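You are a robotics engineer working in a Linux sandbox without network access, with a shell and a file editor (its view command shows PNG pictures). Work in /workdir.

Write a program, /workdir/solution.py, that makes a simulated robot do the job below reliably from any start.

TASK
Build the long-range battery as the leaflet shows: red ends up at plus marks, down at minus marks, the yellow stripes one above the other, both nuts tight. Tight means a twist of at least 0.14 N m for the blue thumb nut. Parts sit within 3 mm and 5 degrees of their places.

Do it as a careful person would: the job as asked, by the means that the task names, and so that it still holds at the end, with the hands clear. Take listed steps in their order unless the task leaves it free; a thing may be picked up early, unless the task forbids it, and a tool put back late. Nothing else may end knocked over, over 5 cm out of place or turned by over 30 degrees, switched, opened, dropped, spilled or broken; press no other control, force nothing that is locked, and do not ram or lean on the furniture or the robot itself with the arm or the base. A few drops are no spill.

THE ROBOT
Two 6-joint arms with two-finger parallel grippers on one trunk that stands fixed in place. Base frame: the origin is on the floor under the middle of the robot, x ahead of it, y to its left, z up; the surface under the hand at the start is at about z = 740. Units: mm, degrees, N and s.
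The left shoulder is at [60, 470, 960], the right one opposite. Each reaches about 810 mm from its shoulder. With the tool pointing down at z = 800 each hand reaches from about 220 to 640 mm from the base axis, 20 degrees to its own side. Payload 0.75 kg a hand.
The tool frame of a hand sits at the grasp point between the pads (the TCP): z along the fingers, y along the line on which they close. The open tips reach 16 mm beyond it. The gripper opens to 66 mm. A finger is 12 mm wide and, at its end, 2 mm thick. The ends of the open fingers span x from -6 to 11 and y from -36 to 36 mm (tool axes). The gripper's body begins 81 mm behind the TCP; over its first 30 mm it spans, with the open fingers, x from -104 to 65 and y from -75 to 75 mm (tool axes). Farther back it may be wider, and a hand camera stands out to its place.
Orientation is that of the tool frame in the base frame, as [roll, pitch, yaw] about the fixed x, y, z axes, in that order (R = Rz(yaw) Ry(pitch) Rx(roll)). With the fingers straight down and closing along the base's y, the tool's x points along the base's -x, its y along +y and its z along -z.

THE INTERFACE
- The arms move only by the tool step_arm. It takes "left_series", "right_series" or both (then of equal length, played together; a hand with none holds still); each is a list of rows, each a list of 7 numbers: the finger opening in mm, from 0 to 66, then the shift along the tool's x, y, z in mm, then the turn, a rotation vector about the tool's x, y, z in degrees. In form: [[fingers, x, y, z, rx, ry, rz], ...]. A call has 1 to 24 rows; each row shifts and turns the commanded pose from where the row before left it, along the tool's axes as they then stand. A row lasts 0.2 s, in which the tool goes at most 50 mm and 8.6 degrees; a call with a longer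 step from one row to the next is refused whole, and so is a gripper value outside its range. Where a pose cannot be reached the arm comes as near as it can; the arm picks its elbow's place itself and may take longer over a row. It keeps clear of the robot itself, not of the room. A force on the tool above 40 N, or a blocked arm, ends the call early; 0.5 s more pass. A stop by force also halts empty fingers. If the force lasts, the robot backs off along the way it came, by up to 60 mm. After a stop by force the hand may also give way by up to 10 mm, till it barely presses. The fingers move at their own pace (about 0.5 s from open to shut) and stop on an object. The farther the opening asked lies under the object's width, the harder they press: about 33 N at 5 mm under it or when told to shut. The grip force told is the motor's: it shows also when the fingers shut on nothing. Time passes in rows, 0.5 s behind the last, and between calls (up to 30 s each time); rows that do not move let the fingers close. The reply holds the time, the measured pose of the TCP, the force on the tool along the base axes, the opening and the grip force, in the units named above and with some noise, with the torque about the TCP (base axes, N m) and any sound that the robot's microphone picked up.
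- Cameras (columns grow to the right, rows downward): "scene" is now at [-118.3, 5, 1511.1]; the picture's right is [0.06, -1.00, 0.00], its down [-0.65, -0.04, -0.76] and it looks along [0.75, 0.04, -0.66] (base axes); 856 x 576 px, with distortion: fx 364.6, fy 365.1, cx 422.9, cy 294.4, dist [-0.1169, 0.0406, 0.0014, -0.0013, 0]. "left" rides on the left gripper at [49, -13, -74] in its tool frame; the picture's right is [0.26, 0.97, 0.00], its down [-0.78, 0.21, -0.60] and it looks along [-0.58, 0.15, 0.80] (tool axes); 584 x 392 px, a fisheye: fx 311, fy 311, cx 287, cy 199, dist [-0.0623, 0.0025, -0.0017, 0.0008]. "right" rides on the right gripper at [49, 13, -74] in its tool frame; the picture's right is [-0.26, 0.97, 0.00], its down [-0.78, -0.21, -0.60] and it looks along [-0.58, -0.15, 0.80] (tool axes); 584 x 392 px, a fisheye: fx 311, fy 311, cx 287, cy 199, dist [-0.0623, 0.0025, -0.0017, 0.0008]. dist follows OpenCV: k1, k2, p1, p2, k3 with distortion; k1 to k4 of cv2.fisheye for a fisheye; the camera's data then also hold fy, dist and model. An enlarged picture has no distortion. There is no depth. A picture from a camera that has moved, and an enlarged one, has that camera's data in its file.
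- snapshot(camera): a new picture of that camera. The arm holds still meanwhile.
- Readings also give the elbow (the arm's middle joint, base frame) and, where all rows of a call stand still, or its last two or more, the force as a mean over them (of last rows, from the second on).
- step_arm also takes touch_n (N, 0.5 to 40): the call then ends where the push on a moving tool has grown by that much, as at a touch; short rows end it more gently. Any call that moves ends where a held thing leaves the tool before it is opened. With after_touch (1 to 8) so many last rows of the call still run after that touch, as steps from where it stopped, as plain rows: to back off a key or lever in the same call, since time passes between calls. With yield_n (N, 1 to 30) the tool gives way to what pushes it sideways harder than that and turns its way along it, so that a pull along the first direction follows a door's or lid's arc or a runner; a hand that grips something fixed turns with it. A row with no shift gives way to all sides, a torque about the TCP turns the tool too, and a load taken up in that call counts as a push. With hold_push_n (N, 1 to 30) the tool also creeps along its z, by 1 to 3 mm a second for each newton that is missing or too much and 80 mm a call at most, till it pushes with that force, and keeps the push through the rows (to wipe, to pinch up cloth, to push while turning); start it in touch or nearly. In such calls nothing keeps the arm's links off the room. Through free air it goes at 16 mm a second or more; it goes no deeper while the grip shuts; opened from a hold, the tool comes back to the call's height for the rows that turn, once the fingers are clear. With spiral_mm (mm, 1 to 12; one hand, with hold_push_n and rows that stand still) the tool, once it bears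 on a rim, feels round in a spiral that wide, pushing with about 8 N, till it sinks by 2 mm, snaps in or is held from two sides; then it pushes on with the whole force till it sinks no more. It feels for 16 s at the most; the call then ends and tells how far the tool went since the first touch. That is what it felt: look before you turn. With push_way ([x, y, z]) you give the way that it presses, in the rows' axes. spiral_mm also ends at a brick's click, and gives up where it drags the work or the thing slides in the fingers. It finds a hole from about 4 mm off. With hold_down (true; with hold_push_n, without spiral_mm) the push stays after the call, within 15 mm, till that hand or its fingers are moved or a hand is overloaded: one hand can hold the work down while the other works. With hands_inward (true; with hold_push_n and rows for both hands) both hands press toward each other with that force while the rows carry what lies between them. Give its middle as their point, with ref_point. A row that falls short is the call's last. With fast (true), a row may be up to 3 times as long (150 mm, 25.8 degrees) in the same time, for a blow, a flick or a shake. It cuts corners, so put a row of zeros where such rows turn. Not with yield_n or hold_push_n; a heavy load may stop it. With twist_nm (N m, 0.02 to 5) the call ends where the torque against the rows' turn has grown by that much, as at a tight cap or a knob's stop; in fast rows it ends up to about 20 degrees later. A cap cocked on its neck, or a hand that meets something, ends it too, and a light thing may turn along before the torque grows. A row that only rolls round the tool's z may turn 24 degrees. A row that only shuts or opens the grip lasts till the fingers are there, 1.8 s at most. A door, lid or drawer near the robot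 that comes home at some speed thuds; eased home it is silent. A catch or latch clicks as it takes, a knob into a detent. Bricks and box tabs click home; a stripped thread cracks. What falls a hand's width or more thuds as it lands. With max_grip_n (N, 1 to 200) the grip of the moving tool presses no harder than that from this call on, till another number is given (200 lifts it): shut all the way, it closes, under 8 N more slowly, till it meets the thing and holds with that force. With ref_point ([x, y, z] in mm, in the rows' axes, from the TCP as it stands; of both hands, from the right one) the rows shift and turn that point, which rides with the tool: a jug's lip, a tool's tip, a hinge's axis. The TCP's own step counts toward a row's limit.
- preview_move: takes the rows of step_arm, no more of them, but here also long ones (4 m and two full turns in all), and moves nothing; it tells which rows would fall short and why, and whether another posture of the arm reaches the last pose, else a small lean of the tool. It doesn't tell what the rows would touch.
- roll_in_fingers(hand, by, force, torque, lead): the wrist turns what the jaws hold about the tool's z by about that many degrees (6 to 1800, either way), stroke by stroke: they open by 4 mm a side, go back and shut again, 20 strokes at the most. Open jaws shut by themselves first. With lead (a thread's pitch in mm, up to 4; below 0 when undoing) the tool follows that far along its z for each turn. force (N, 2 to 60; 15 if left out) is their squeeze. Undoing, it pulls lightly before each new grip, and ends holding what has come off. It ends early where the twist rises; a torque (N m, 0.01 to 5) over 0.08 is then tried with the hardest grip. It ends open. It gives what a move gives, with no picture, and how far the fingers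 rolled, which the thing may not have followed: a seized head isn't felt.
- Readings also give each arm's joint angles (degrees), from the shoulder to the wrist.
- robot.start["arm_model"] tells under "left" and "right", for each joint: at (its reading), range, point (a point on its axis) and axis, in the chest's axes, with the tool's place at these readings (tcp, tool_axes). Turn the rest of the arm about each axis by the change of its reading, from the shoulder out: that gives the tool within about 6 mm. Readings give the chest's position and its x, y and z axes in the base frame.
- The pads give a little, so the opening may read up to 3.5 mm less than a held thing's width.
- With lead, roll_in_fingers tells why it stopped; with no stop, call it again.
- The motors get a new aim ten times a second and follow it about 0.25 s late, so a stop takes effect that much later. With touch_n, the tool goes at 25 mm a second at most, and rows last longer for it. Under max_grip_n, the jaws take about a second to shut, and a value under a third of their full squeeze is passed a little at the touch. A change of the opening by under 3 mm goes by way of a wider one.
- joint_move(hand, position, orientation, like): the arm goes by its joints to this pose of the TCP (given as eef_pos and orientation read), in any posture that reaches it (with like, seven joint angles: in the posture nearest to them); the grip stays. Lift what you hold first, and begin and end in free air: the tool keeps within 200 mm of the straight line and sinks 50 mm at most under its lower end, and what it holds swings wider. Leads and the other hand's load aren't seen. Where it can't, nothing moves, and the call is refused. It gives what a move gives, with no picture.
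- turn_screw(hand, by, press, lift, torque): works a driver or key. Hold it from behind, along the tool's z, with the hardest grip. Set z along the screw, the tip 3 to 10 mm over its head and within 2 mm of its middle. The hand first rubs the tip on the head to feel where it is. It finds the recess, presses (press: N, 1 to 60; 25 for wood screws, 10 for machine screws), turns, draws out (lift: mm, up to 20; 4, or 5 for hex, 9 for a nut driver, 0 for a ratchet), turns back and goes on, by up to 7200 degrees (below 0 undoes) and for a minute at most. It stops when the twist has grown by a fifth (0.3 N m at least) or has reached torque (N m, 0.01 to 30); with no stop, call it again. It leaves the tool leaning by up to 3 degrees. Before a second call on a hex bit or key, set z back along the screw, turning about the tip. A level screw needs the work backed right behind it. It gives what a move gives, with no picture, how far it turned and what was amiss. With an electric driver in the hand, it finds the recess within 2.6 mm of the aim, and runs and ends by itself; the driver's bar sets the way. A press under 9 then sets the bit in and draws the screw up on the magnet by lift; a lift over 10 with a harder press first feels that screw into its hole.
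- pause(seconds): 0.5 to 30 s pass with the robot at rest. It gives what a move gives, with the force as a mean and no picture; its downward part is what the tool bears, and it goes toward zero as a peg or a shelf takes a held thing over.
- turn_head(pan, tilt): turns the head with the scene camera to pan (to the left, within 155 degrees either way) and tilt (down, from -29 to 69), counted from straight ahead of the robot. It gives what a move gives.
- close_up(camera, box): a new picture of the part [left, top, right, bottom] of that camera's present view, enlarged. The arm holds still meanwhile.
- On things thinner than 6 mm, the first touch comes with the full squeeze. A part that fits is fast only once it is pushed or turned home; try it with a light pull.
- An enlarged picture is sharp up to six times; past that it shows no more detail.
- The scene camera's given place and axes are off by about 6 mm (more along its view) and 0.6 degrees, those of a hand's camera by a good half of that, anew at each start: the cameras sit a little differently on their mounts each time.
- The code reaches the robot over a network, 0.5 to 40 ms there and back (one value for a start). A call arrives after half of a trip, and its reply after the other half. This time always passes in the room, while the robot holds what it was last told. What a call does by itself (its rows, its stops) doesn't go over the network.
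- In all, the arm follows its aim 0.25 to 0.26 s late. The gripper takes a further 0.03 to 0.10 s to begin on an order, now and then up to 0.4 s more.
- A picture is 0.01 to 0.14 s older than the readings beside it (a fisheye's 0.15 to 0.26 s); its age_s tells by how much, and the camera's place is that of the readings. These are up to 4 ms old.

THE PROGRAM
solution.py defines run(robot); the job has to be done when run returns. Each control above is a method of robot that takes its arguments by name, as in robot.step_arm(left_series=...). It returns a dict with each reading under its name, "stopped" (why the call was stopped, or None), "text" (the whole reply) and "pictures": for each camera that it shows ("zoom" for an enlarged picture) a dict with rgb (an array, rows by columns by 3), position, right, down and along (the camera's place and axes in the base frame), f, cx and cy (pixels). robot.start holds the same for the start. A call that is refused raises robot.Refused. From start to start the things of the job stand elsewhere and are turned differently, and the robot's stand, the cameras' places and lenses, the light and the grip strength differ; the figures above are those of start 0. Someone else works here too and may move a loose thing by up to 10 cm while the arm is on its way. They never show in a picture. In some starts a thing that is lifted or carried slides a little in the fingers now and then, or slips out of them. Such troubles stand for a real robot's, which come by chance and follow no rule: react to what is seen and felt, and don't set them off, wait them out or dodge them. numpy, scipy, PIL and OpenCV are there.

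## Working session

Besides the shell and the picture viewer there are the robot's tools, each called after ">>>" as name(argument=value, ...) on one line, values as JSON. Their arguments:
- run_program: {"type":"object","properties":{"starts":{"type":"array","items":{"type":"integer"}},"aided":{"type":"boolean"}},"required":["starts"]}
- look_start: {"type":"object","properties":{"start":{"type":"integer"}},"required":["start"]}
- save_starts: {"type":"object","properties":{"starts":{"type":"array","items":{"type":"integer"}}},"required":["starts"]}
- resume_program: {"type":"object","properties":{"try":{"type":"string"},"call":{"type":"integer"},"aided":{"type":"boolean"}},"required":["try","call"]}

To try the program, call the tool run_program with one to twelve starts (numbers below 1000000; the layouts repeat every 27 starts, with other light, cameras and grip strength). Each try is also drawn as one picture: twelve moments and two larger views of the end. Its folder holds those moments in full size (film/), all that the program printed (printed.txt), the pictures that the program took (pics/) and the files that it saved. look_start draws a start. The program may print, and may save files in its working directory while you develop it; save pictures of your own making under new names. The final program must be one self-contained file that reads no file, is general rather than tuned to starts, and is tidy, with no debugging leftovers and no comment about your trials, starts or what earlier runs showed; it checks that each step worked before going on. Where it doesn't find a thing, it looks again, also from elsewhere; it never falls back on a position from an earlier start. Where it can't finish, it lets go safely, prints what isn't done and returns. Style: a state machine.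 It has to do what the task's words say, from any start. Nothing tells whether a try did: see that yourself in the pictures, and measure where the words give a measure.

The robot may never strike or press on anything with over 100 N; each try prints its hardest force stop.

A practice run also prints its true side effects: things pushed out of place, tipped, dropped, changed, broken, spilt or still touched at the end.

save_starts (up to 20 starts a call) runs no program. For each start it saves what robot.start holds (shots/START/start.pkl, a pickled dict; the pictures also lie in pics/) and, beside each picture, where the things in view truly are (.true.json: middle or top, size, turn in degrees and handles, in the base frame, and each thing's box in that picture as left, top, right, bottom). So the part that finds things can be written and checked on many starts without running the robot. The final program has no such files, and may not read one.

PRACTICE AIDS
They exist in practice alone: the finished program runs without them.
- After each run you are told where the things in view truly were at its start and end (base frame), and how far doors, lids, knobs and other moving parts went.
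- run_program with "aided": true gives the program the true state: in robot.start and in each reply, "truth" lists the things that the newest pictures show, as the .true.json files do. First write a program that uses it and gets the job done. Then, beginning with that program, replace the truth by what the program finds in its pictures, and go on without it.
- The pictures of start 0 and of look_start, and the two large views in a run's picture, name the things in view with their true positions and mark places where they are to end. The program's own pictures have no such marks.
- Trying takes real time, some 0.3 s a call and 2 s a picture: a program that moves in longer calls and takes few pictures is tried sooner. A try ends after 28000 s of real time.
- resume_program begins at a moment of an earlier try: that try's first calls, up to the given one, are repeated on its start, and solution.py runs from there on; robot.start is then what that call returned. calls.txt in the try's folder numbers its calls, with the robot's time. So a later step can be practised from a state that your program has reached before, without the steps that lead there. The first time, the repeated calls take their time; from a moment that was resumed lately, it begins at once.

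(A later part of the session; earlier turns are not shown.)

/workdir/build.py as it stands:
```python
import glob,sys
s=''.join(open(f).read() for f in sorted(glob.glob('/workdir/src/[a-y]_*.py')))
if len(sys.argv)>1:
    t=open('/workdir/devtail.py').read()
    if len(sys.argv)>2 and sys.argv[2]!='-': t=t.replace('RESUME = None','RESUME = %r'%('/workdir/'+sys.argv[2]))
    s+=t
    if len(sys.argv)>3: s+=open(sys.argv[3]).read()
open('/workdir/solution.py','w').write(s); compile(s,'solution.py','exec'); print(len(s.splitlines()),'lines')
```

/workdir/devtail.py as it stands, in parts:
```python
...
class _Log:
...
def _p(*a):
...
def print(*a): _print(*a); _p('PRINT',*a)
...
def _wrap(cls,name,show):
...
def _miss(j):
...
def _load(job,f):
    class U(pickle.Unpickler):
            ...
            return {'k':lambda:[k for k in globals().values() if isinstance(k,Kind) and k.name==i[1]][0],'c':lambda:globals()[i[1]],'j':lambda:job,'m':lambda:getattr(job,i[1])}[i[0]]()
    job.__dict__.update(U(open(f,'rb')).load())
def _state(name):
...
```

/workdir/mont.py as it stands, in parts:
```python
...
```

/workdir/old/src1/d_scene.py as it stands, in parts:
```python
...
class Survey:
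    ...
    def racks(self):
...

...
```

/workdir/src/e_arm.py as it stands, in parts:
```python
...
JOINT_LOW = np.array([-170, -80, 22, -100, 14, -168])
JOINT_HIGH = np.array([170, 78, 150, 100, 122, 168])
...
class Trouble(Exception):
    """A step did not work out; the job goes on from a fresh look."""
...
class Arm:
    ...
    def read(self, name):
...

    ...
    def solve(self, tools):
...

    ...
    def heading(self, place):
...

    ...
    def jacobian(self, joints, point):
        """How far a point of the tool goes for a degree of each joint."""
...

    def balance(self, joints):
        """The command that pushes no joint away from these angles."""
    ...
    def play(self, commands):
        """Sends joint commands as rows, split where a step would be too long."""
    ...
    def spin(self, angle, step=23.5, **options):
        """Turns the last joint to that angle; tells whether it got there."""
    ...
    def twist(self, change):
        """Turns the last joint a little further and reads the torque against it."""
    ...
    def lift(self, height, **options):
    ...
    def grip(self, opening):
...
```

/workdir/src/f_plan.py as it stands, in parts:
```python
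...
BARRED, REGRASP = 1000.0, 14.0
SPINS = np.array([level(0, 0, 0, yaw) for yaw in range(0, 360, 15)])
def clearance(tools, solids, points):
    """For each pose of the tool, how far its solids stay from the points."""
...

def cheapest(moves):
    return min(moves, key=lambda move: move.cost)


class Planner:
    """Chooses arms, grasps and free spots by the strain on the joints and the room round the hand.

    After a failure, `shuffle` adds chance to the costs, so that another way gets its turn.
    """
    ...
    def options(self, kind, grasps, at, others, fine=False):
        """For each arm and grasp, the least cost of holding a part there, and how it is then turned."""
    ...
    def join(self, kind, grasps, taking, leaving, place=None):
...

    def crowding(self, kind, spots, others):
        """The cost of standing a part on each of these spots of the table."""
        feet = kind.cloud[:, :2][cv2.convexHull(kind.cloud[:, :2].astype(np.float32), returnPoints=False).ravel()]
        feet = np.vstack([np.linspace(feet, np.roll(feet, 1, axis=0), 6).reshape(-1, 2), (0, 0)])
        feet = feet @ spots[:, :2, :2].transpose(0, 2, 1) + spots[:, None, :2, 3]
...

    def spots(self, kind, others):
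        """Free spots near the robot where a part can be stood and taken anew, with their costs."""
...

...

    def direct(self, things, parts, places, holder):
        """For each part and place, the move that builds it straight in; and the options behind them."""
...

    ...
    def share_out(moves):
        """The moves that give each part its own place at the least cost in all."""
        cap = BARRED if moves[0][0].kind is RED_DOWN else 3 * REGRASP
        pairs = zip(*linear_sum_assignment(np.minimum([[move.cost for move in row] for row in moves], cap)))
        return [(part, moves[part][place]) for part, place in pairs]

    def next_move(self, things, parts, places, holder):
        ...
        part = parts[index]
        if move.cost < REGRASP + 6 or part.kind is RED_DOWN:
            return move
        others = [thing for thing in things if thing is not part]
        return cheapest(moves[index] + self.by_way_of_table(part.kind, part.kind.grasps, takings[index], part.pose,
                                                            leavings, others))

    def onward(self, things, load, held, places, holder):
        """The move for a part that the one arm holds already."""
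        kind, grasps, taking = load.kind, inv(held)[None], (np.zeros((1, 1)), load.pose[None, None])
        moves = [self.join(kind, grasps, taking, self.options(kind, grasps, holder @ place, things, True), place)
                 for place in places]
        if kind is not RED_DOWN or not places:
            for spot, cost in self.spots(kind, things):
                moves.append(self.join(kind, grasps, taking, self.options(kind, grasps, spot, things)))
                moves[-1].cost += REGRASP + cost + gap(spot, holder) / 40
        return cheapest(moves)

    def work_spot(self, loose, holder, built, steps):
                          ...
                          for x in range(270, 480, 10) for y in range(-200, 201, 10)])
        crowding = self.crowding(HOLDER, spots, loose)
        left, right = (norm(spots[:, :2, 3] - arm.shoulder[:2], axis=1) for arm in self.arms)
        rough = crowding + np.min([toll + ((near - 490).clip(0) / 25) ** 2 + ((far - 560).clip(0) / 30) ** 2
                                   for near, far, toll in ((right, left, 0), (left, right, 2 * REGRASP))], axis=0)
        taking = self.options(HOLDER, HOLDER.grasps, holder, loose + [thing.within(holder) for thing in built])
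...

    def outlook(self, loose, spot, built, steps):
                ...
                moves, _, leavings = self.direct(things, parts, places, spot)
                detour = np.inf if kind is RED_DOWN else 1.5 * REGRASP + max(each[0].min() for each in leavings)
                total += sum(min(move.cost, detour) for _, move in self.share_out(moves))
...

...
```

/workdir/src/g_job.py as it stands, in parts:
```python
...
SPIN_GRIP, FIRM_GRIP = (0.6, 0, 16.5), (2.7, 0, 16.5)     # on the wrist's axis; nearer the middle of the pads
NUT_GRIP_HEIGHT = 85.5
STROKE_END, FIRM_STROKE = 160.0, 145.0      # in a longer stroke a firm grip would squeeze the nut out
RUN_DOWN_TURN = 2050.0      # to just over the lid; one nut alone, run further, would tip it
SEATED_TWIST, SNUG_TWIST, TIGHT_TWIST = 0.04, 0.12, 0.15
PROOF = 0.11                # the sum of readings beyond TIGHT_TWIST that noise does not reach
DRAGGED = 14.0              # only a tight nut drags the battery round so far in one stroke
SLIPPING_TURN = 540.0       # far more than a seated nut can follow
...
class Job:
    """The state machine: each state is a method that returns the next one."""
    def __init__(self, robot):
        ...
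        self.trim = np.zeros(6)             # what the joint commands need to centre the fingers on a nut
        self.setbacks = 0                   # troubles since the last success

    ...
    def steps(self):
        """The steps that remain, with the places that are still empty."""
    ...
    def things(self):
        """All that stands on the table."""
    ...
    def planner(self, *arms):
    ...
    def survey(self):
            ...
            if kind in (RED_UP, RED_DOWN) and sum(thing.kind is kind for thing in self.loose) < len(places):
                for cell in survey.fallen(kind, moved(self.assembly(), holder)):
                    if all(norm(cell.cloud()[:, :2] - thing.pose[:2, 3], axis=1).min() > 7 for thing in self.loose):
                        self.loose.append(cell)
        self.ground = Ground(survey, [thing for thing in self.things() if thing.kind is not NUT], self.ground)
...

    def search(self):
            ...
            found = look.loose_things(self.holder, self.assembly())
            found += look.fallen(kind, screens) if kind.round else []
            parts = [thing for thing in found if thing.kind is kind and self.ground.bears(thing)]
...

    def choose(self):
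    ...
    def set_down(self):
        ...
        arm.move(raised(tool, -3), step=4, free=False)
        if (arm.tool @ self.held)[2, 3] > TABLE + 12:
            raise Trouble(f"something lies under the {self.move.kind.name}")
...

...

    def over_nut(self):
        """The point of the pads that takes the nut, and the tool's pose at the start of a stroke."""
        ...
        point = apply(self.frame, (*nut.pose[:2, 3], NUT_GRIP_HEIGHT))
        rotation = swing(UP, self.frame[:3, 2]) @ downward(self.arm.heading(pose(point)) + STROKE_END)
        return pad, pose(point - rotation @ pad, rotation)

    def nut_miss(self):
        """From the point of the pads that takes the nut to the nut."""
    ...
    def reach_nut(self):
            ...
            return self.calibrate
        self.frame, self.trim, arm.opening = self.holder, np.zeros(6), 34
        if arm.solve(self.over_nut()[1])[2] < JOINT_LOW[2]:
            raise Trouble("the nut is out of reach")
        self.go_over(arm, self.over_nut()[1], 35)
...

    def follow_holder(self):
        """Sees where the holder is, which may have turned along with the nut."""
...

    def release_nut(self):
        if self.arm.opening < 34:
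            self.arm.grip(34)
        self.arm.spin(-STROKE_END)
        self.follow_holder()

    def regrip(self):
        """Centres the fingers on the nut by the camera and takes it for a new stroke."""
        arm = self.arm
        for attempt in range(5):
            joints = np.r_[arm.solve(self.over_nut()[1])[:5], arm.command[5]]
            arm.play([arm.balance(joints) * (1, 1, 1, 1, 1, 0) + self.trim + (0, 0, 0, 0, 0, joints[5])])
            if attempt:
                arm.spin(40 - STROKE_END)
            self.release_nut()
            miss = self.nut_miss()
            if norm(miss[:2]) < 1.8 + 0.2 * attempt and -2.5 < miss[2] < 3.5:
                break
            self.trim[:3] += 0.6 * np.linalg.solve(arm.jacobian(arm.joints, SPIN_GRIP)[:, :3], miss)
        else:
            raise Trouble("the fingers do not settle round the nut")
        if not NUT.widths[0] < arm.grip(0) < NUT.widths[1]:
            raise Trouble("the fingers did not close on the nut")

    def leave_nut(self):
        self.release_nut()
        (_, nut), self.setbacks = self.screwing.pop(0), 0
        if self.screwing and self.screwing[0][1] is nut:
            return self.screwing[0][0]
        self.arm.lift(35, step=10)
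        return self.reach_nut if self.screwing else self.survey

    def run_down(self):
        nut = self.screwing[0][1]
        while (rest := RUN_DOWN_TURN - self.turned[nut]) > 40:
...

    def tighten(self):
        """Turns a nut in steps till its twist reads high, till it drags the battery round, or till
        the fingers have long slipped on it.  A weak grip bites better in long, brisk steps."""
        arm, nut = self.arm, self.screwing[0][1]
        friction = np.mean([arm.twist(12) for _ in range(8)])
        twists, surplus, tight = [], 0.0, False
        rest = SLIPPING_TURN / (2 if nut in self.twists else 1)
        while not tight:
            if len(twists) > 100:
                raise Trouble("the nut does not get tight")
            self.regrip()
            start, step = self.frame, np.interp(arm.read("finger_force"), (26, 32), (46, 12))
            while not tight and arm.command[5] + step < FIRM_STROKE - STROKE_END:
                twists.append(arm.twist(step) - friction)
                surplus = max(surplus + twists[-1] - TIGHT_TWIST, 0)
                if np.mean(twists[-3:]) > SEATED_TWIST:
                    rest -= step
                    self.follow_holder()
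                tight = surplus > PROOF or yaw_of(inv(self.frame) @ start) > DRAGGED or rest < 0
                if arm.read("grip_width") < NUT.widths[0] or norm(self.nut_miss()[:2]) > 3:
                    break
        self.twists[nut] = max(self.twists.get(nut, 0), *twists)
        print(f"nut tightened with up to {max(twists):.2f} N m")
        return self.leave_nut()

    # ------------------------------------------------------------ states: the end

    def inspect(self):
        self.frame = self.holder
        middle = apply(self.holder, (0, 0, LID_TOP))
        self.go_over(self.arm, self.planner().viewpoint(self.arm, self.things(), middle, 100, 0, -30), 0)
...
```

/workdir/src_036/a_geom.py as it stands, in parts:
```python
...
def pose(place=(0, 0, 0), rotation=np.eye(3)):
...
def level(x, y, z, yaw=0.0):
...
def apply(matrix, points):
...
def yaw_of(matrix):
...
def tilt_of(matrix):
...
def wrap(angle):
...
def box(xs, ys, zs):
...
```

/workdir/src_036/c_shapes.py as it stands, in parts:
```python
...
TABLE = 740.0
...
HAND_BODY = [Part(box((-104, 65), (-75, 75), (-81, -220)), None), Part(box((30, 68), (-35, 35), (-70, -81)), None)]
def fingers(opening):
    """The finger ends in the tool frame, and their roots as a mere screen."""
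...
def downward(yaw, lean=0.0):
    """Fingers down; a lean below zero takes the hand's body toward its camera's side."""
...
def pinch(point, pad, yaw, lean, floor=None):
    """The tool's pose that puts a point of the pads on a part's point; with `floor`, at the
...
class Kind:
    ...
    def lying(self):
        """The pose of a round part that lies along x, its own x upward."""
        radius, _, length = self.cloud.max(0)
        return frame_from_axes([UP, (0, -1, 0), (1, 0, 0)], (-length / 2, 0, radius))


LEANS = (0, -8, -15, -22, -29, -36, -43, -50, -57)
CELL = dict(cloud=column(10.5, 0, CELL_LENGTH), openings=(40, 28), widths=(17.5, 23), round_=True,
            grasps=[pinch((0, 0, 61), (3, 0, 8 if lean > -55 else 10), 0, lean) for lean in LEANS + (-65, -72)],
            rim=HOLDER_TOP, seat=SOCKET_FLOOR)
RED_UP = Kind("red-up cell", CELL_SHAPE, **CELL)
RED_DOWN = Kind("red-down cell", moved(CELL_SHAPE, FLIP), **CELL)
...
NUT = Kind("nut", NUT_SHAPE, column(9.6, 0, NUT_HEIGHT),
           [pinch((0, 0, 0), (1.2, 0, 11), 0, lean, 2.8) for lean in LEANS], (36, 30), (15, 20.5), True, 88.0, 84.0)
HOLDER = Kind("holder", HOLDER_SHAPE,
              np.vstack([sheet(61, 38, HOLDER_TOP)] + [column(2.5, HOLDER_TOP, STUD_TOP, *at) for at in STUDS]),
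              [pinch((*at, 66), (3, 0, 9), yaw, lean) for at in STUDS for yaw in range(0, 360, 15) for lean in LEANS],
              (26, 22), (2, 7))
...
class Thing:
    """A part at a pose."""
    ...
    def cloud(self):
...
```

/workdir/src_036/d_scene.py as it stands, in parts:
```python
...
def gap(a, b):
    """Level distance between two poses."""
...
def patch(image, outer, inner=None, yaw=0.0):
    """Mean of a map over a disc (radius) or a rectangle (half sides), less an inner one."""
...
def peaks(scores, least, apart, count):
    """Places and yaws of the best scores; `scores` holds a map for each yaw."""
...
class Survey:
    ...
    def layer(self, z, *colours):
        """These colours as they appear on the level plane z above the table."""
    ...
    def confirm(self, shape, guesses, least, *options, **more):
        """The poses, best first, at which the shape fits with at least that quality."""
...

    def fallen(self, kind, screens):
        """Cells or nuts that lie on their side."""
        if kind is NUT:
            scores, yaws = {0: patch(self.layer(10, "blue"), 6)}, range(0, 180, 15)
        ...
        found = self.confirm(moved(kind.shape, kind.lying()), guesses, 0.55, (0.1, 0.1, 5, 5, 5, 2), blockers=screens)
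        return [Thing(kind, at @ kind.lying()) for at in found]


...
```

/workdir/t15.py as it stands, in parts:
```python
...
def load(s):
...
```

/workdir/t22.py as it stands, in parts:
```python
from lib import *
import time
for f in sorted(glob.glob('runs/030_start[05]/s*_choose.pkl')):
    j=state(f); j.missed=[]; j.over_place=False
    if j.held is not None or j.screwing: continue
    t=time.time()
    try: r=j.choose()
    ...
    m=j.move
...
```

```bash
cd /workdir; cp -r src src_040; python3 - <<'EOF'
import re
def sub(f,a,b,n=1):
    s=open(f).read(); assert s.count(a)==n,(f,a,s.count(a)); open(f,'w').write(s.replace(a,b))
P='src/f_plan.py'
sub(P,'''    def crowding(self, kind, spots, others):
        """The cost of standing a part on each of these spots of the table."""
        feet = kind.cloud[:, :2][cv2.convexHull(kind.cloud[:, :2].astype(np.float32), returnPoints=False).ravel()]
''','''    def crowding(self, cloud, spots, others):
        """The cost of putting a part, given by its points, on each of these spots of the table."""
        feet = cv2.convexHull(cloud[:, :2].astype(np.float32))[:, 0]
''')
a=open(P).read(); i=a.index('    def spots(self'); j=a.index('    def direct(self')
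a=a[:i]+'''    def spots(self, kind, others, lying=False):
        """Free spots near the robot where a part can be put down and taken anew, with their costs."""
        posture = kind.lying() if lying else np.eye(4)
        yaws = range(0, 360, 45 if lying else 360 if kind.round else 30)
        spots = np.array([level(x, y, TABLE, yaw) for x in range(300, 560, 50) for y in range(-350, 401, 50)
                          for yaw in yaws])
        costs = self.crowding(apply(posture, kind.cloud), spots, others)
        return [(spot @ posture, cost + toll(kind)) for spot, cost in zip(spots, costs) if cost < 10]

    def by_way_of_table(self, part, taking, leavings, others):
        """First legs to spots from which the part can be built in."""
        kind, legs = part.kind, []
        for spot, cost in self.spots(kind, others):
            there = self.options(kind, kind.grasps, spot, others)
            legs.append(self.join(kind, kind.grasps, taking, there))
            onward = min(self.join(kind, kind.grasps, there, leaving).cost for leaving in leavings)
            legs[-1].cost += cost + min(onward, 3 * toll(kind) + BARRED * (tilt_of(part.pose) < 45))
            legs[-1].cost += gap(part.pose, spot) / 200
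        return legs

    def relaying(self, part, others):
        """Moves that lay a fallen part, still on its side, where the hand can get at its end."""
        kind, grasps, legs = part.kind, part.kind.crosswise(), []
        taking = self.options(kind, grasps, part.pose, others)
        for spot, cost in sorted(self.spots(kind, others, True), key=lambda entry: gap(part.pose, entry[0]))[:160]:
            legs.append(self.join(kind, grasps, taking, self.options(kind, grasps, spot, others)))
            legs[-1].cost += cost + self.options(kind, kind.grasps, spot, others)[0].min()
        return legs

'''+a[j:]
open(P,'w').write(a)
sub(P,'''        if move.cost < REGRASP + 6 or part.kind is RED_DOWN:
            return move
        others = [thing for thing in things if thing is not part]
        return cheapest(moves[index] + self.by_way_of_table(part.kind, part.kind.grasps, takings[index], part.pose,
                                                            leavings, others))
''','''        others = [thing for thing in things if thing is not part]
        if move.cost > toll(part.kind) + 6:
            move = cheapest(moves[index] + self.by_way_of_table(part, takings[index], leavings, others))
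        if move.cost >= BARRED and tilt_of(part.pose) > 45:
            move = cheapest([move] + self.relaying(part, others))
        return move
''')
sub(P,'''        if kind is not RED_DOWN or not places:
            for spot, cost in self.spots(kind, things):
                moves.append(self.join(kind, grasps, taking, self.options(kind, grasps, spot, things)))
                moves[-1].cost += REGRASP + cost + gap(spot, holder) / 40
''','''        for spot, cost in self.spots(kind, things, kind.round and abs(grasps[0, 2, 2]) < 0.15):
            moves.append(self.join(kind, grasps, taking, self.options(kind, grasps, spot, things)))
            moves[-1].cost += cost + gap(spot, holder) / 40
''')
sub(P,"crowding = self.crowding(HOLDER, spots, loose)","crowding = self.crowding(HOLDER.cloud, spots, loose)")
sub(P,'''def cheapest(moves):
    return min(moves, key=lambda move: move.cost)
''','''def cheapest(moves):
    return min(moves, key=lambda move: move.cost)


def toll(kind):
    """The cost of putting a part down on the way; a red-down cell would have to stand on its button."""
    return REGRASP * (8 if kind is RED_DOWN else 1)
''')
sub(P,'''        cap = BARRED if moves[0][0].kind is RED_DOWN else 3 * REGRASP
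''','''        cap = 3 * toll(moves[0][0].kind)
''')
sub(P,'''detour = np.inf if kind is RED_DOWN else 1.5 * REGRASP + max(each[0].min() for each in leavings)''','''detour = 1.5 * toll(kind) + max(each[0].min() for each in leavings)''')
sub(P,'''np.min([toll + ((near - 490).clip(0) / 25) ** 2 + ((far - 560).clip(0) / 30) ** 2
                                   for near, far, toll in''','''np.min([extra + ((near - 490).clip(0) / 25) ** 2 + ((far - 560).clip(0) / 30) ** 2
                                   for near, far, extra in''')
C='src/c_shapes.py'
sub(C,'''(-length / 2, 0, radius))
''','''(-length / 2, 0, radius))

    def crosswise(self):
        """The grasps, either way round, that take a round part by its middle from the side."""
        radius, _, length = self.cloud.max(0)
        return np.array([pinch((0, 0, length / 2), (3, 0, radius - 3), 0, lean) for lean in (-90, 90)])
''')
D='src/d_scene.py'
sub(D,'''    def fallen(self, kind, screens):
        """Cells or nuts that lie on their side."""
''','''    def strays(self, kind, screens):
        """Cells or nuts that lie on their side, and red-down cells that stand outside the racks."""
''')
sub(D,'''        return [Thing(kind, at @ kind.lying()) for at in found]
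''','''        found = [at @ kind.lying() for at in found]
        if kind is RED_DOWN:
            sleeve = patch(self.layer(30, "teal") + self.layer(65, "teal"), 7) / 2
            guesses = peaks({0: sleeve * (1 + patch(self.layer(-8, "red"), 5))}, 1.2, 19, 3)
            found += self.confirm(kind.shape, guesses, 0.55, blockers=screens)
        return [Thing(kind, at) for at in found]
''')
G='src/g_job.py'
sub(G,'survey.fallen(','survey.strays(')
sub(G,'look.fallen(','look.strays(')
sub(G,"[2, 3] > TABLE + 12:","[2, 3] > self.move.target[2, 3] + 12:")
# the nuts
sub(G,'''STROKE_END, FIRM_STROKE = 160.0, 145.0      # in a longer stroke a firm grip would squeeze the nut out
''','''STROKE_END, FIRM_STROKE = 160.0, 98.0       # in a longer stroke a firm grip would squeeze the nut out
FIRM_ANGLES = (-145, -15)   # from the holder's middle to the tool's x: the pads stand across the battery's pull
''')
sub(G,'''        self.setbacks = 0                   # troubles''','''        self.stroke = -STROKE_END           # the last joint's angle where a stroke begins
        self.slipped = 0.0                  # degrees turned against the present nut since it met its seat
        self.setbacks = 0                   # troubles''')
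sub(G,'''    def over_nut(self):''','''    def lay_stroke(self):
        """Sets where the next stroke begins."""
        state, nut = self.screwing[0]
        self.stroke = -STROKE_END
        if state == self.tighten:
            place = self.frame @ nut.pose
            x, y = (self.frame - place)[:2, 3]
            starts = np.arange(-STROKE_END, STROKE_END - FIRM_STROKE, 2)
            angles = self.arm.heading(place) + 180 - starts - FIRM_STROKE / 2 - np.degrees(np.arctan2(y, x))
            self.stroke = starts[(np.abs(wrap(angles[:, None] - FIRM_ANGLES)) + (0, 8)).min(1).argmin()]

    def over_nut(self):''')
sub(G,"downward(self.arm.heading(pose(point)) + STROKE_END)","downward(self.arm.heading(pose(point)) - self.stroke)")
sub(G,'''        self.frame, self.trim, arm.opening = self.holder, np.zeros(6), 34
''','''        self.frame, self.trim, arm.opening = self.holder, np.zeros(6), 34
        self.lay_stroke()
''')
a=open(G).read(); i=a.index('    def release_nut(self'); j=a.index('    def run_down(self')
a=a[:i]+'''    def release_nut(self):
        if self.arm.opening < 34:
            self.arm.grip(34)

    def regrip(self):
        """Centres the fingers on the nut by the camera and takes it for a new stroke."""
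        arm = self.arm
        self.release_nut()
        self.lay_stroke()
        for attempt in range(7):
            joints = np.r_[arm.solve(self.over_nut()[1])[:5], arm.command[5]]
            arm.play([arm.balance(joints) * (1, 1, 1, 1, 1, 0) + self.trim + (0, 0, 0, 0, 0, joints[5])])
            if attempt:
                arm.spin(self.stroke + 40)      # the shaking lets the other joints settle
            arm.spin(self.stroke)
            self.follow_holder()
            miss = self.nut_miss()
            if norm(miss[:2]) < 1.8 + 0.15 * attempt and -2.5 < miss[2] < 3.5:
                break
            self.trim[:3] += 0.6 * np.linalg.solve(arm.jacobian(arm.joints, SPIN_GRIP)[:, :3], miss)
        else:
            raise Trouble("the fingers do not settle round the nut")
        if not NUT.widths[0] < arm.grip(0) < NUT.widths[1]:
            raise Trouble("the fingers did not close on the nut")

    def leave_nut(self):
        (_, nut), self.setbacks, self.slipped = self.screwing.pop(0), 0, 0.0
        if self.screwing and self.screwing[0][1] is nut:
            return self.screwing[0][0]
        self.release_nut()
        self.arm.lift(35, step=10)
        return self.reach_nut if self.screwing else self.survey

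'''+a[j:]
i=a.index('    def tighten(self'); j=a.index('    # ------------------------------------------------------------ states: the end')
a=a[:i]+'''    def tighten(self):
        """Turns a nut in steps till its twist reads high, till it drags the battery round, or till
        the fingers have long slipped on it.  A weak grip bites better in long, brisk steps."""
        arm, nut = self.arm, self.screwing[0][1]
        self.release_nut()
        arm.spin(min(arm.command[5], STROKE_END - 96))
        friction = np.mean([arm.twist(12) for _ in range(8)])
        twists, surplus, tight = [], 0.0, False
        while not tight:
            if len(twists) > 100:
                raise Trouble("the nut does not get tight")
            self.regrip()
            start, step = self.frame, np.interp(arm.read("finger_force"), (26, 32), (46, 16))
            while not tight and arm.command[5] + step < self.stroke + FIRM_STROKE:
                twists.append(arm.twist(step) - friction)
                if arm.read("grip_width") < NUT.widths[0]:
                    raise Trouble("the nut has left the fingers")
                surplus = max(surplus + twists[-1] - TIGHT_TWIST, 0)
                if np.mean(twists[-3:]) > SEATED_TWIST:
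                    self.slipped += step
                    self.follow_holder()
                dragged = yaw_of(inv(self.frame) @ start) > DRAGGED and twists[-1] > SNUG_TWIST
                tight = surplus > PROOF or dragged or self.slipped > SLIPPING_TURN / (1 + (nut in self.twists))
                if norm(self.nut_miss()[:2]) > 3:
                    break
        self.twists[nut] = max(self.twists.get(nut, 0), *twists)
        print(f"nut tightened with up to {max(twists):.2f} N m")
        return self.leave_nut()

'''+a[j:]
a=a.replace("SEATED_TWIST, SNUG_TWIST, TIGHT_TWIST = 0.04, 0.12, 0.15","SEATED_TWIST, SNUG_TWIST, TIGHT_TWIST = 0.04, 0.12, 0.17")
open(G,'w').write(a)
EOF
grep -n "release_nut\|follow_holder" src/g_job.py devtail.py
```

```text
src/g_job.py:452:    def follow_holder(self):
src/g_job.py:460:    def release_nut(self):
src/g_job.py:467:        self.release_nut()
src/g_job.py:475:            self.follow_holder()
src/g_job.py:489:        self.release_nut()
src/g_job.py:508:        self.release_nut()
src/g_job.py:524:                    self.follow_holder()
devtail.py:48:_wrap(Job,'release_nut',lambda s,r,a,k,n:_p('   miss',_miss(s),'trim',s.trim[:3].round(2).tolist(),'holder',s.frame[:2,3],round(yaw_of(s.frame),1)))
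```

```bash
cd /workdir; python3 - <<'EOF'
def sub(f,a,b,n=1):
    s=open(f).read(); assert s.count(a)==n,(f,a,s.count(a)); open(f,'w').write(s.replace(a,b))
G='src/g_job.py'
sub(G,'''                    if all(norm(cell.cloud()[:, :2] - thing.pose[:2, 3], axis=1).min() > 7 for thing in self.loose):
''','''                    axis = apply(cell.pose, box((0,), (0,), range(0, 71, 10)))[:, :2]
                    if all(norm(axis - thing.pose[:2, 3], axis=1).min() > 15 for thing in self.loose):
''')
sub('devtail.py',"_wrap(Job,'release_nut',lambda s,r,a,k,n:_p('   miss',_miss(s),","_wrap(Job,'follow_holder',lambda s,r,a,k,n:_p('   miss' if s.arm.opening else '   held',_miss(s),'st',s.stroke,")
sub('devtail.py',"    job.__dict__.update(U(open(f,'rb')).load())","    job.stroke=-160.; job.slipped=0.; job.__dict__.update(U(open(f,'rb')).load())")
EOF
for r in 037_start1 037_start2 037_start3 037_start4 040_start7 040_start8 040_start9 040_start10; do echo $r $(stat -c %y runs/$r/pics/000_scene.png runs/$r/s0000_prepare.pkl runs/$r/dev.txt runs/$r/film.png | cut -c12-19) $(wc -l < runs/$r/calls.txt); done; nproc
cat > t25.py <<'EOF'
from lib import *
import time
j=state('runs/040_start7/s0187_choose.pkl'); j.missed=[]
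t=time.time(); r=j.choose(); m=j.move
print(r.__name__,m.kind.name,m.arm.side,m.cost,m.source,m.target,m.arm.solve(m.source@m.grasp),m.arm.solve(m.target@m.grasp),time.time()-t,sep='\n')
for k in range(3):
    j.loose=[t for t in j.loose if t.kind is not m.kind or gap(t.pose,m.source)>5]+[Thing(m.kind,m.target)]
    t=time.time(); r=j.choose(); m=j.move
    print(r.__name__,m.kind.name,m.arm.side,round(m.cost),m.source[:3,3],tilt_of(m.source),m.target[:3,3],tilt_of(m.target),m.place is not None,m.arm.solve(m.source@m.grasp),m.arm.solve(m.target@m.grasp),time.time()-t)
    if m.place is not None: break
EOF
python3 t25.py; python3 t22.py
```

```text
037_start1 00:00:00 00:31:46 01:02:04 00:00:00 886
037_start2 00:00:00 00:31:48 00:36:43 00:00:00 106
037_start3 00:00:00 00:31:48 00:59:48 00:00:00 809
037_start4 00:00:00 00:31:47 01:02:27 00:00:00 928
040_start7 00:00:00 01:51:58 02:04:36 00:00:00 332
040_start8 00:00:00 01:51:57 02:32:56 00:00:00 1275
040_start9 00:00:00 01:51:58 02:19:31 00:00:00 814
040_start10 00:00:00 01:51:58 02:20:37 00:00:00 869
2
runs/030_start0/s0012_choose.pkl calibrate ('holder', 'left', np.float64(88.8), False) 6.0
runs/030_start0/s0023_choose.pkl fetch ('holder', 'left', np.float64(87.6), False) 5.6
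runs/030_start0/s0039_choose.pkl fetch ('holder', 'left', np.float64(99.7), False) 5.6
runs/030_start0/s0058_choose.pkl calibrate ('red-up cell', 'left', np.float64(1.0), True) 6.2
runs/030_start0/s0070_choose.pkl fetch ('red-up cell', 'left', np.float64(1.0), True) 0.1
runs/030_start0/s0098_choose.pkl fetch ('red-up cell', 'left', np.float64(0.3), True) 0.0
runs/030_start0/s0128_choose.pkl fetch ('red-up cell', 'left', np.float64(2.3), True) 0.0
runs/030_start0/s0173_choose.pkl fetch ('red-down cell', 'left', np.float64(1.4), True) 0.1
runs/030_start0/s0205_choose.pkl fetch ('red-down cell', 'left', np.float64(1.4), True) 0.1
runs/030_start0/s0233_choose.pkl fetch ('red-down cell', 'left', np.float64(1.5), True) 0.0
runs/030_start0/s0285_choose.pkl fetch ('lid', 'left', np.float64(1.7), True) 0.0
runs/030_start0/s0299_choose.pkl fetch ('lid', 'left', np.float64(4.6), True) 0.0
runs/030_start0/s0336_choose.pkl fetch ('nut', 'left', np.float64(24.8), False) 0.3
runs/030_start0/s0358_choose.pkl fetch ('nut', 'left', np.float64(0.8), True) 0.0
runs/030_start0/s0473_choose.pkl calibrate ('nut', 'right', np.float64(26.3), False) 0.3
runs/030_start0/s0485_choose.pkl fetch ('nut', 'right', np.float64(25.0), False) 0.3
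runs/030_start0/s0507_choose.pkl fetch ('nut', 'left', np.float64(0.8), True) 0.0
runs/030_start0/s0746_choose.pkl inspect ('nut', 'left', np.float64(0.8), True) 0.0
runs/030_start5/s0012_choose.pkl calibrate ('holder', 'left', np.float64(38.6), False) 6.9
runs/030_start5/s0024_choose.pkl fetch ('holder', 'left', np.float64(43.3), False) 7.1
runs/030_start5/s0045_choose.pkl calibrate ('red-up cell', 'left', np.float64(0.3), True) 6.7
runs/030_start5/s0056_choose.pkl fetch ('red-up cell', 'left', np.float64(0.3), True) 0.0
runs/030_start5/s0102_choose.pkl fetch ('red-up cell', 'left', np.float64(1.6), True) 0.0
runs/030_start5/s0241_choose.pkl calibrate ('red-up cell', 'right', np.float64(7.3), True) 0.0
runs/030_start5/s0252_choose.pkl fetch ('red-up cell', 'right', np.float64(7.7), True) 0.0
runs/030_start5/s0280_choose.pkl fetch ('red-down cell', 'right', np.float64(1.3), True) 0.1
runs/030_start5/s0321_choose.pkl fetch ('red-down cell', 'right', np.float64(3.2), True) 0.0
runs/030_start5/s0350_choose.pkl fetch ('red-down cell', 'left', np.float64(9.8), True) 0.0
runs/030_start5/s0387_choose.pkl fetch ('lid', 'left', np.float64(1.1), True) 0.0
runs/030_start5/s0419_choose.pkl fetch ('nut', 'right', np.float64(0.8), True) 0.0
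runs/030_start5/s0504_choose.pkl fetch ('nut', 'right', np.float64(0.8), True) 0.0
runs/030_start5/s0759_choose.pkl inspect ('nut', 'right', np.float64(0.8), True) 0.0Traceback (most recent call last):
  File "/workdir/t25.py", line 4, in <module>
    t=time.time(); r=j.choose(); m=j.move
                     ~~~~~~~~^^
  File "/workdir/src/g_job.py", line 256, in choose
    raise Trouble(f"there is no way to build the {kind.name} in")
lib.Trouble: there is no way to build the red-up cell in
```

```bash
cd /workdir; cat > t26.py <<'EOF'
from lib import *
j=state('runs/040_start7/s0187_choose.pkl'); j.missed=[]
for t in j.loose: print(t.kind.name,t.pose[:3,3],round(tilt_of(t.pose)),t.pose[:3,2])
P=j.planner()
for part in [t for t in j.loose if t.kind is RED_UP]:
    others=[t for t in j.things() if t is not part]
    g=part.kind.crosswise()
    print(P.options(part.kind,g,part.pose,others)[0], P.options(part.kind,part.kind.grasps,part.pose,others)[0])
    tools=(part.pose@SPINS)[:,None]@g; tools=tools.reshape(-1,4,4); tools=tools[tools[:,2,2]<-0.9]
    for T in tools:
        print(T[:3,3],T[:3,2],[a.solve(T).round() for a in j.arms],[round(float(clearance(T[None],fingers(40)+HAND_BODY,o.cloud())[0]),1) for o in others])
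print([o.kind.name for o in others])
EOF
python3 t26.py
```

```text
rack [394.26 217.41 740.  ] 0 [-0.  0.  1.]
rack [ 475.17 -104.65  740.  ] 0 [-0. -0.  1.]
lid [513.81 385.44 740.  ] 0 [-0.  0.  1.]
red-down cell [387.95 176.71 745.  ] 0 [-0.  0.  1.]
red-down cell [ 486.86 -144.83  745.  ] 0 [-0. -0.  1.]
red-down cell [463.06 -64.07 745.  ] 0 [-0. -0.  1.]
nut [ 404.76 -282.02  740.  ] 0 [0. 0. 1.]
nut [ 592.47 -304.07  740.  ] 0 [ 0. -0.  1.]
red-up cell [540.31 -29.15 750.5 ] 90 [-0.97  0.26 -0.  ]
[[2014. 2014.]
 [2014. 2014.]] [[2000.   2000.   2000.   2000.   2000.   2000.   2000.   1803.88 1406.35 1148.4  1139.  ]
 [2000.   2000.   2000.   2000.   2000.   2000.   2000.   2000.   2000.   2014.   2014.  ]]
[509.43 -20.78 758.  ] [ 0. -0. -1.] [array([-47.,  90.,   0.,  -0.,  92., -31.]), array([46., 90.,  0., -2., 91., 61.])] [79.0, 4.6, 99.0, 93.6, 40.2, -2.5, 99.0, 99.0, 67.9, 110.3, 110.0]
[509.94 -18.91 757.74] [-0.07 -0.25 -0.97] [array([-43.,  91.,   0., -13.,  85., -26.]), array([ 48.,  91.,   0.,  -9., 103.,  63.])] [75.2, 8.8, 99.0, 93.6, 56.0, 9.4, 99.0, 99.0, 71.5, 110.3, 110.0]
[503.13 -21.09 757.74] [ 0.07  0.25 -0.97] [array([-51.,  91.,   0.,  12., 100., 146.]), array([  43.,   78.,   25.,    7.,   65., -124.])] [113.3, -1.7, 99.0, 81.5, 19.5, -11.8, 99.0, 99.0, 46.7, 68.3, 68.0]
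[503.64 -19.21 758.  ] [ 0. -0. -1.] [array([-47.,  90.,   0.,  -0.,  92., 149.]), array([  46.,   90.,    0.,   -2.,   91., -118.])] [79.0, 4.5, 99.0, 73.4, 40.2, -7.6, 99.0, 99.0, 62.4, 68.3, 68.0]
[504.15 -17.34 757.74] [-0.07 -0.25 -0.97] [array([-43.,  91.,   0., -13.,  85., 154.]), array([  48.,   91.,    0.,   -9.,  103., -117.])] [53.1, 7.9, 99.0, 54.2, 56.0, 9.4, 99.0, 99.0, 62.5, 68.4, 68.1]
[508.92 -22.66 757.74] [ 0.07  0.25 -0.97] [array([-51.,  91.,   0.,  12., 100., -34.]), array([43., 80., 23.,  7., 66., 56.])] [103.0, 0.8, 99.0, 93.6, 19.5, -5.4, 99.0, 99.0, 60.0, 110.3, 110.0]
['rack', 'rack', 'lid', 'red-down cell', 'red-down cell', 'red-down cell', 'nut', 'nut', 'holder', 'red-up cell', 'red-up cell']
```

View /workdir/runs/040_start7/film.png

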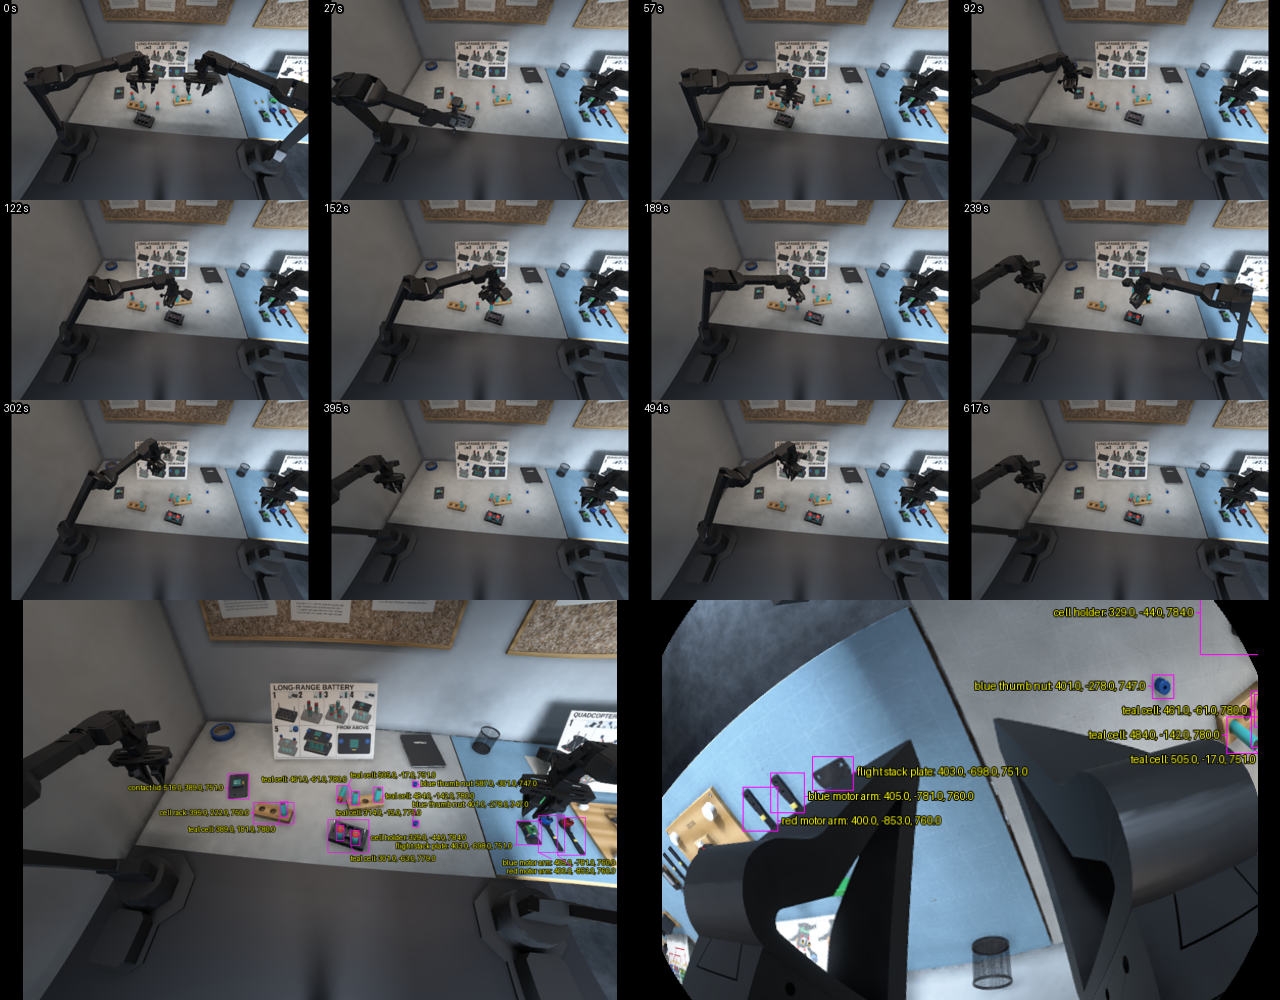

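```bash
cd /workdir; python3 - <<'EOF'
def sub(f,a,b,n=1):
    s=open(f).read(); assert s.count(a)==n,(f,a,s.count(a)); open(f,'w').write(s.replace(a,b))
sub('src/c_shapes.py','''        """The grasps, either way round, that take a round part by its middle from the side."""
        radius, _, length = self.cloud.max(0)
        return np.array([pinch((0, 0, length / 2), (3, 0, radius - 3), 0, lean) for lean in (-90, 90)])
''','''        """The grasps, either way round, that take a round part from the side."""
        length = self.cloud[:, 2].max()
        return np.array([pinch((0, 0, share * length), (3, 0, 11.5), 0, way * lean)
                         for share in (0.3, 0.5, 0.7) for way in (-1, 1) for lean in range(54, 127, 12)])
''')
sub('src/f_plan.py','''        for spot, cost in self.spots(kind, things, kind.round and abs(grasps[0, 2, 2]) < 0.15):
            moves.append(self.join(kind, grasps, taking, self.options(kind, grasps, spot, things)))
            moves[-1].cost += cost + gap(spot, holder) / 40
''','''        for lying in {False, tilt_of(load.pose) > 45}:
            for spot, cost in self.spots(kind, things, lying):
                moves.append(self.join(kind, grasps, taking, self.options(kind, grasps, spot, things)))
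                moves[-1].cost += cost + gap(spot, holder) / 40 + lying * 3 * toll(kind)
''')
EOF
python3 t25.py
```

```text
Traceback (most recent call last):
  File "/workdir/t25.py", line 4, in <module>
    t=time.time(); r=j.choose(); m=j.move
                     ~~~~~~~~^^
  File "/workdir/src/g_job.py", line 256, in choose
    raise Trouble(f"there is no way to build the {kind.name} in")
lib.Trouble: there is no way to build the red-up cell in
```

```bash
cd /workdir; cat > t26.py <<'EOF'
from lib import *
j=state('runs/040_start7/s0187_choose.pkl'); j.missed=[]
P=j.planner()
for part in [t for t in j.loose if t.kind is RED_UP]:
    others=[t for t in j.things() if t is not part]
    g=part.kind.crosswise()
    print(P.options(part.kind,g,part.pose,others)[0].round().reshape(2,6,7))
    tools=(part.pose@SPINS)[:,None]@g; tools=tools.reshape(-1,4,4); tools=tools[tools[:,2,2]<-0.7]
    sol=fingers(40)+HAND_BODY; corners=np.vstack([p.points for p in sol])
    for a in j.arms:
      for T in tools:
        q=a.solve(T)
        if ((q>JOINT_LOW)&(q<JOINT_HIGH)).all() and (apply(T,corners)[:,2].min()>TABLE): print(a.side,T[:3,3].round(),T[:3,2],q.round(),[round(float(clearance(T[None],sol,o.cloud())[0]),1) for o in (others[1],others[5])])
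EOF
python3 t26.py | head -70
```

```text
[[[1168. 2014. 2014. 2014. 2014. 2014. 2014.]
  [1170. 2014. 2014. 2014. 2014. 2014. 2014.]
  [1199. 2014. 2014. 2014. 2014. 2014. 2014.]
  [1149. 2014. 2014. 2014. 2014. 2014. 2014.]
  [1368. 1147. 2014. 2014. 2014. 2014. 2014.]
  [1114. 1147. 2014. 2014. 2014. 2014. 2014.]]

 [[2000. 2014. 2014. 2014. 2014. 2014. 2014.]
  [2000. 2014. 2014. 2014. 2014. 2014. 2014.]
  [2000. 2014. 2014. 2014. 2014. 2014. 2014.]
  [2000. 2014. 2014. 2014. 2014. 2014. 2014.]
  [2000. 2014. 2014. 2014. 2014. 2014. 2014.]
  [2000. 2014. 2014. 2014. 2014. 2014. 2014.]]]
left [516. -23. 762.] [ 0.57 -0.15 -0.81] [-53.  76.  35.  31.  46. -55.] [4.4, -12.0]
left [502. -19. 762.] [ 0.57 -0.15 -0.81] [-53.  73.  42.  34.  43. -58.] [-2.3, -10.3]
left [489. -15. 762.] [ 0.57 -0.15 -0.81] [-54.  71.  47.  36.  41. -62.] [-2.7, -7.1]
left [491. -16. 762.] [ 0.39 -0.11 -0.91] [-52.  77.  30.  17.  57. -43.] [-0.7, -8.6]
left [511. -21. 758.] [ 0.57 -0.15 -0.81] [-53.  76.  37.  32.  44. 124.] [1.8, -12.0]
left [498. -18. 758.] [ 0.57 -0.15 -0.81] [-54.  73.  43.  35.  42. 120.] [-3.8, -10.3]
left [484. -14. 758.] [ 0.57 -0.15 -0.81] [-55.  70.  49.  37.  40. 117.] [-2.7, -4.3]
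left [486. -14. 760.] [ 0.39 -0.11 -0.91] [-52.  75.  33.  18.  56. 136.] [-1.9, -8.6]
```

```bash
cd /workdir; cat xt.py > x8.py; cat >> x8.py <<'EOF'
_regrip0=Job.regrip
def _regrip(s):
    if s.arm.opening==0: _truth(s,'END')
    _regrip0(s)
Job.regrip=_regrip
_leave0=Job.leave_nut
def _leave(s):
    _truth(s,'LEAVE'); return _leave0(s)
Job.leave_nut=_leave
Job.survey=lambda s:None
EOF
python3 build.py dev runs/037_start4/s0660_tighten.pkl x8.py
```

```text
1872 lines
```

>>> resume_program(try="037_start4", call=660, aided=true)

```text
start 4: the program ran to its end; ended at 1231 s after 285 calls; force stops 0; side effects: none; picture: runs/043_start4/film.png
truly, at the start (base frame, mm): cell holder middle [580.0, 89.0, 784.0], turned -74.0 degrees; teal cell middle [377.0, -204.0, 775.0], turned 84.0 degrees; teal cell middle [432.0, -103.0, 780.0], turned -115.0 degrees; teal cell middle [471.0, 124.0, 775.0], turned -74.0 degrees; teal cell middle [468.0, -27.0, 780.0], turned -115.0 degrees; teal cell middle [452.0, 546.0, 775.0], turned -166.0 degrees; teal cell middle [349.0, 163.0, 780.0], turned -121.0 degrees; contact lid middle [568.0, 357.0, 751.0], turned -129.0 degrees; blue thumb nut middle [619.0, -108.0, 747.0], turned 96.0 degrees; blue thumb nut middle [357.0, -285.0, 747.0], turned 106.0 degrees; cell rack middle [450.0, -65.0, 750.0], turned -115.0 degrees; cell rack middle [371.0, 199.0, 750.0], turned -121.0 degrees
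truly, at the end (base frame, mm): cell holder middle [341.0, 19.0, 784.0], turned -159.0 degrees; teal cell middle [326.0, -10.0, 779.0], turned 45.0 degrees; teal cell middle [349.0, -1.0, 779.0], turned -126.0 degrees; teal cell middle [372.0, 8.0, 779.0], turned -158.0 degrees; teal cell middle [310.0, 31.0, 779.0], turned 127.0 degrees; contact lid middle [341.0, 19.0, 825.0], turned -158.0 degrees; blue thumb nut middle [390.0, 28.0, 827.0], turned -180.0 degrees; blue thumb nut middle [298.0, -7.0, 827.0], turned 154.0 degrees; cell rack middle [449.0, -67.0, 750.0], turned -115.0 degrees; cell rack middle [371.0, 199.0, 750.0], turned -121.0 degrees; flight stack plate middle [403.0, -698.0, 751.0], turned -87.0 degrees; blue motor arm middle [405.0, -781.0, 760.0], turned 4.0 degrees; leaflet middle [786.0, 191.0, 873.0], turned -81.0 degrees; red motor arm middle [400.0, -853.0, 760.0], turned 2.0 degrees
nut tightened with up to 0.18 N m
nut tightened with up to 0.17 N m
nut tightened with up to 0.17 N m
```

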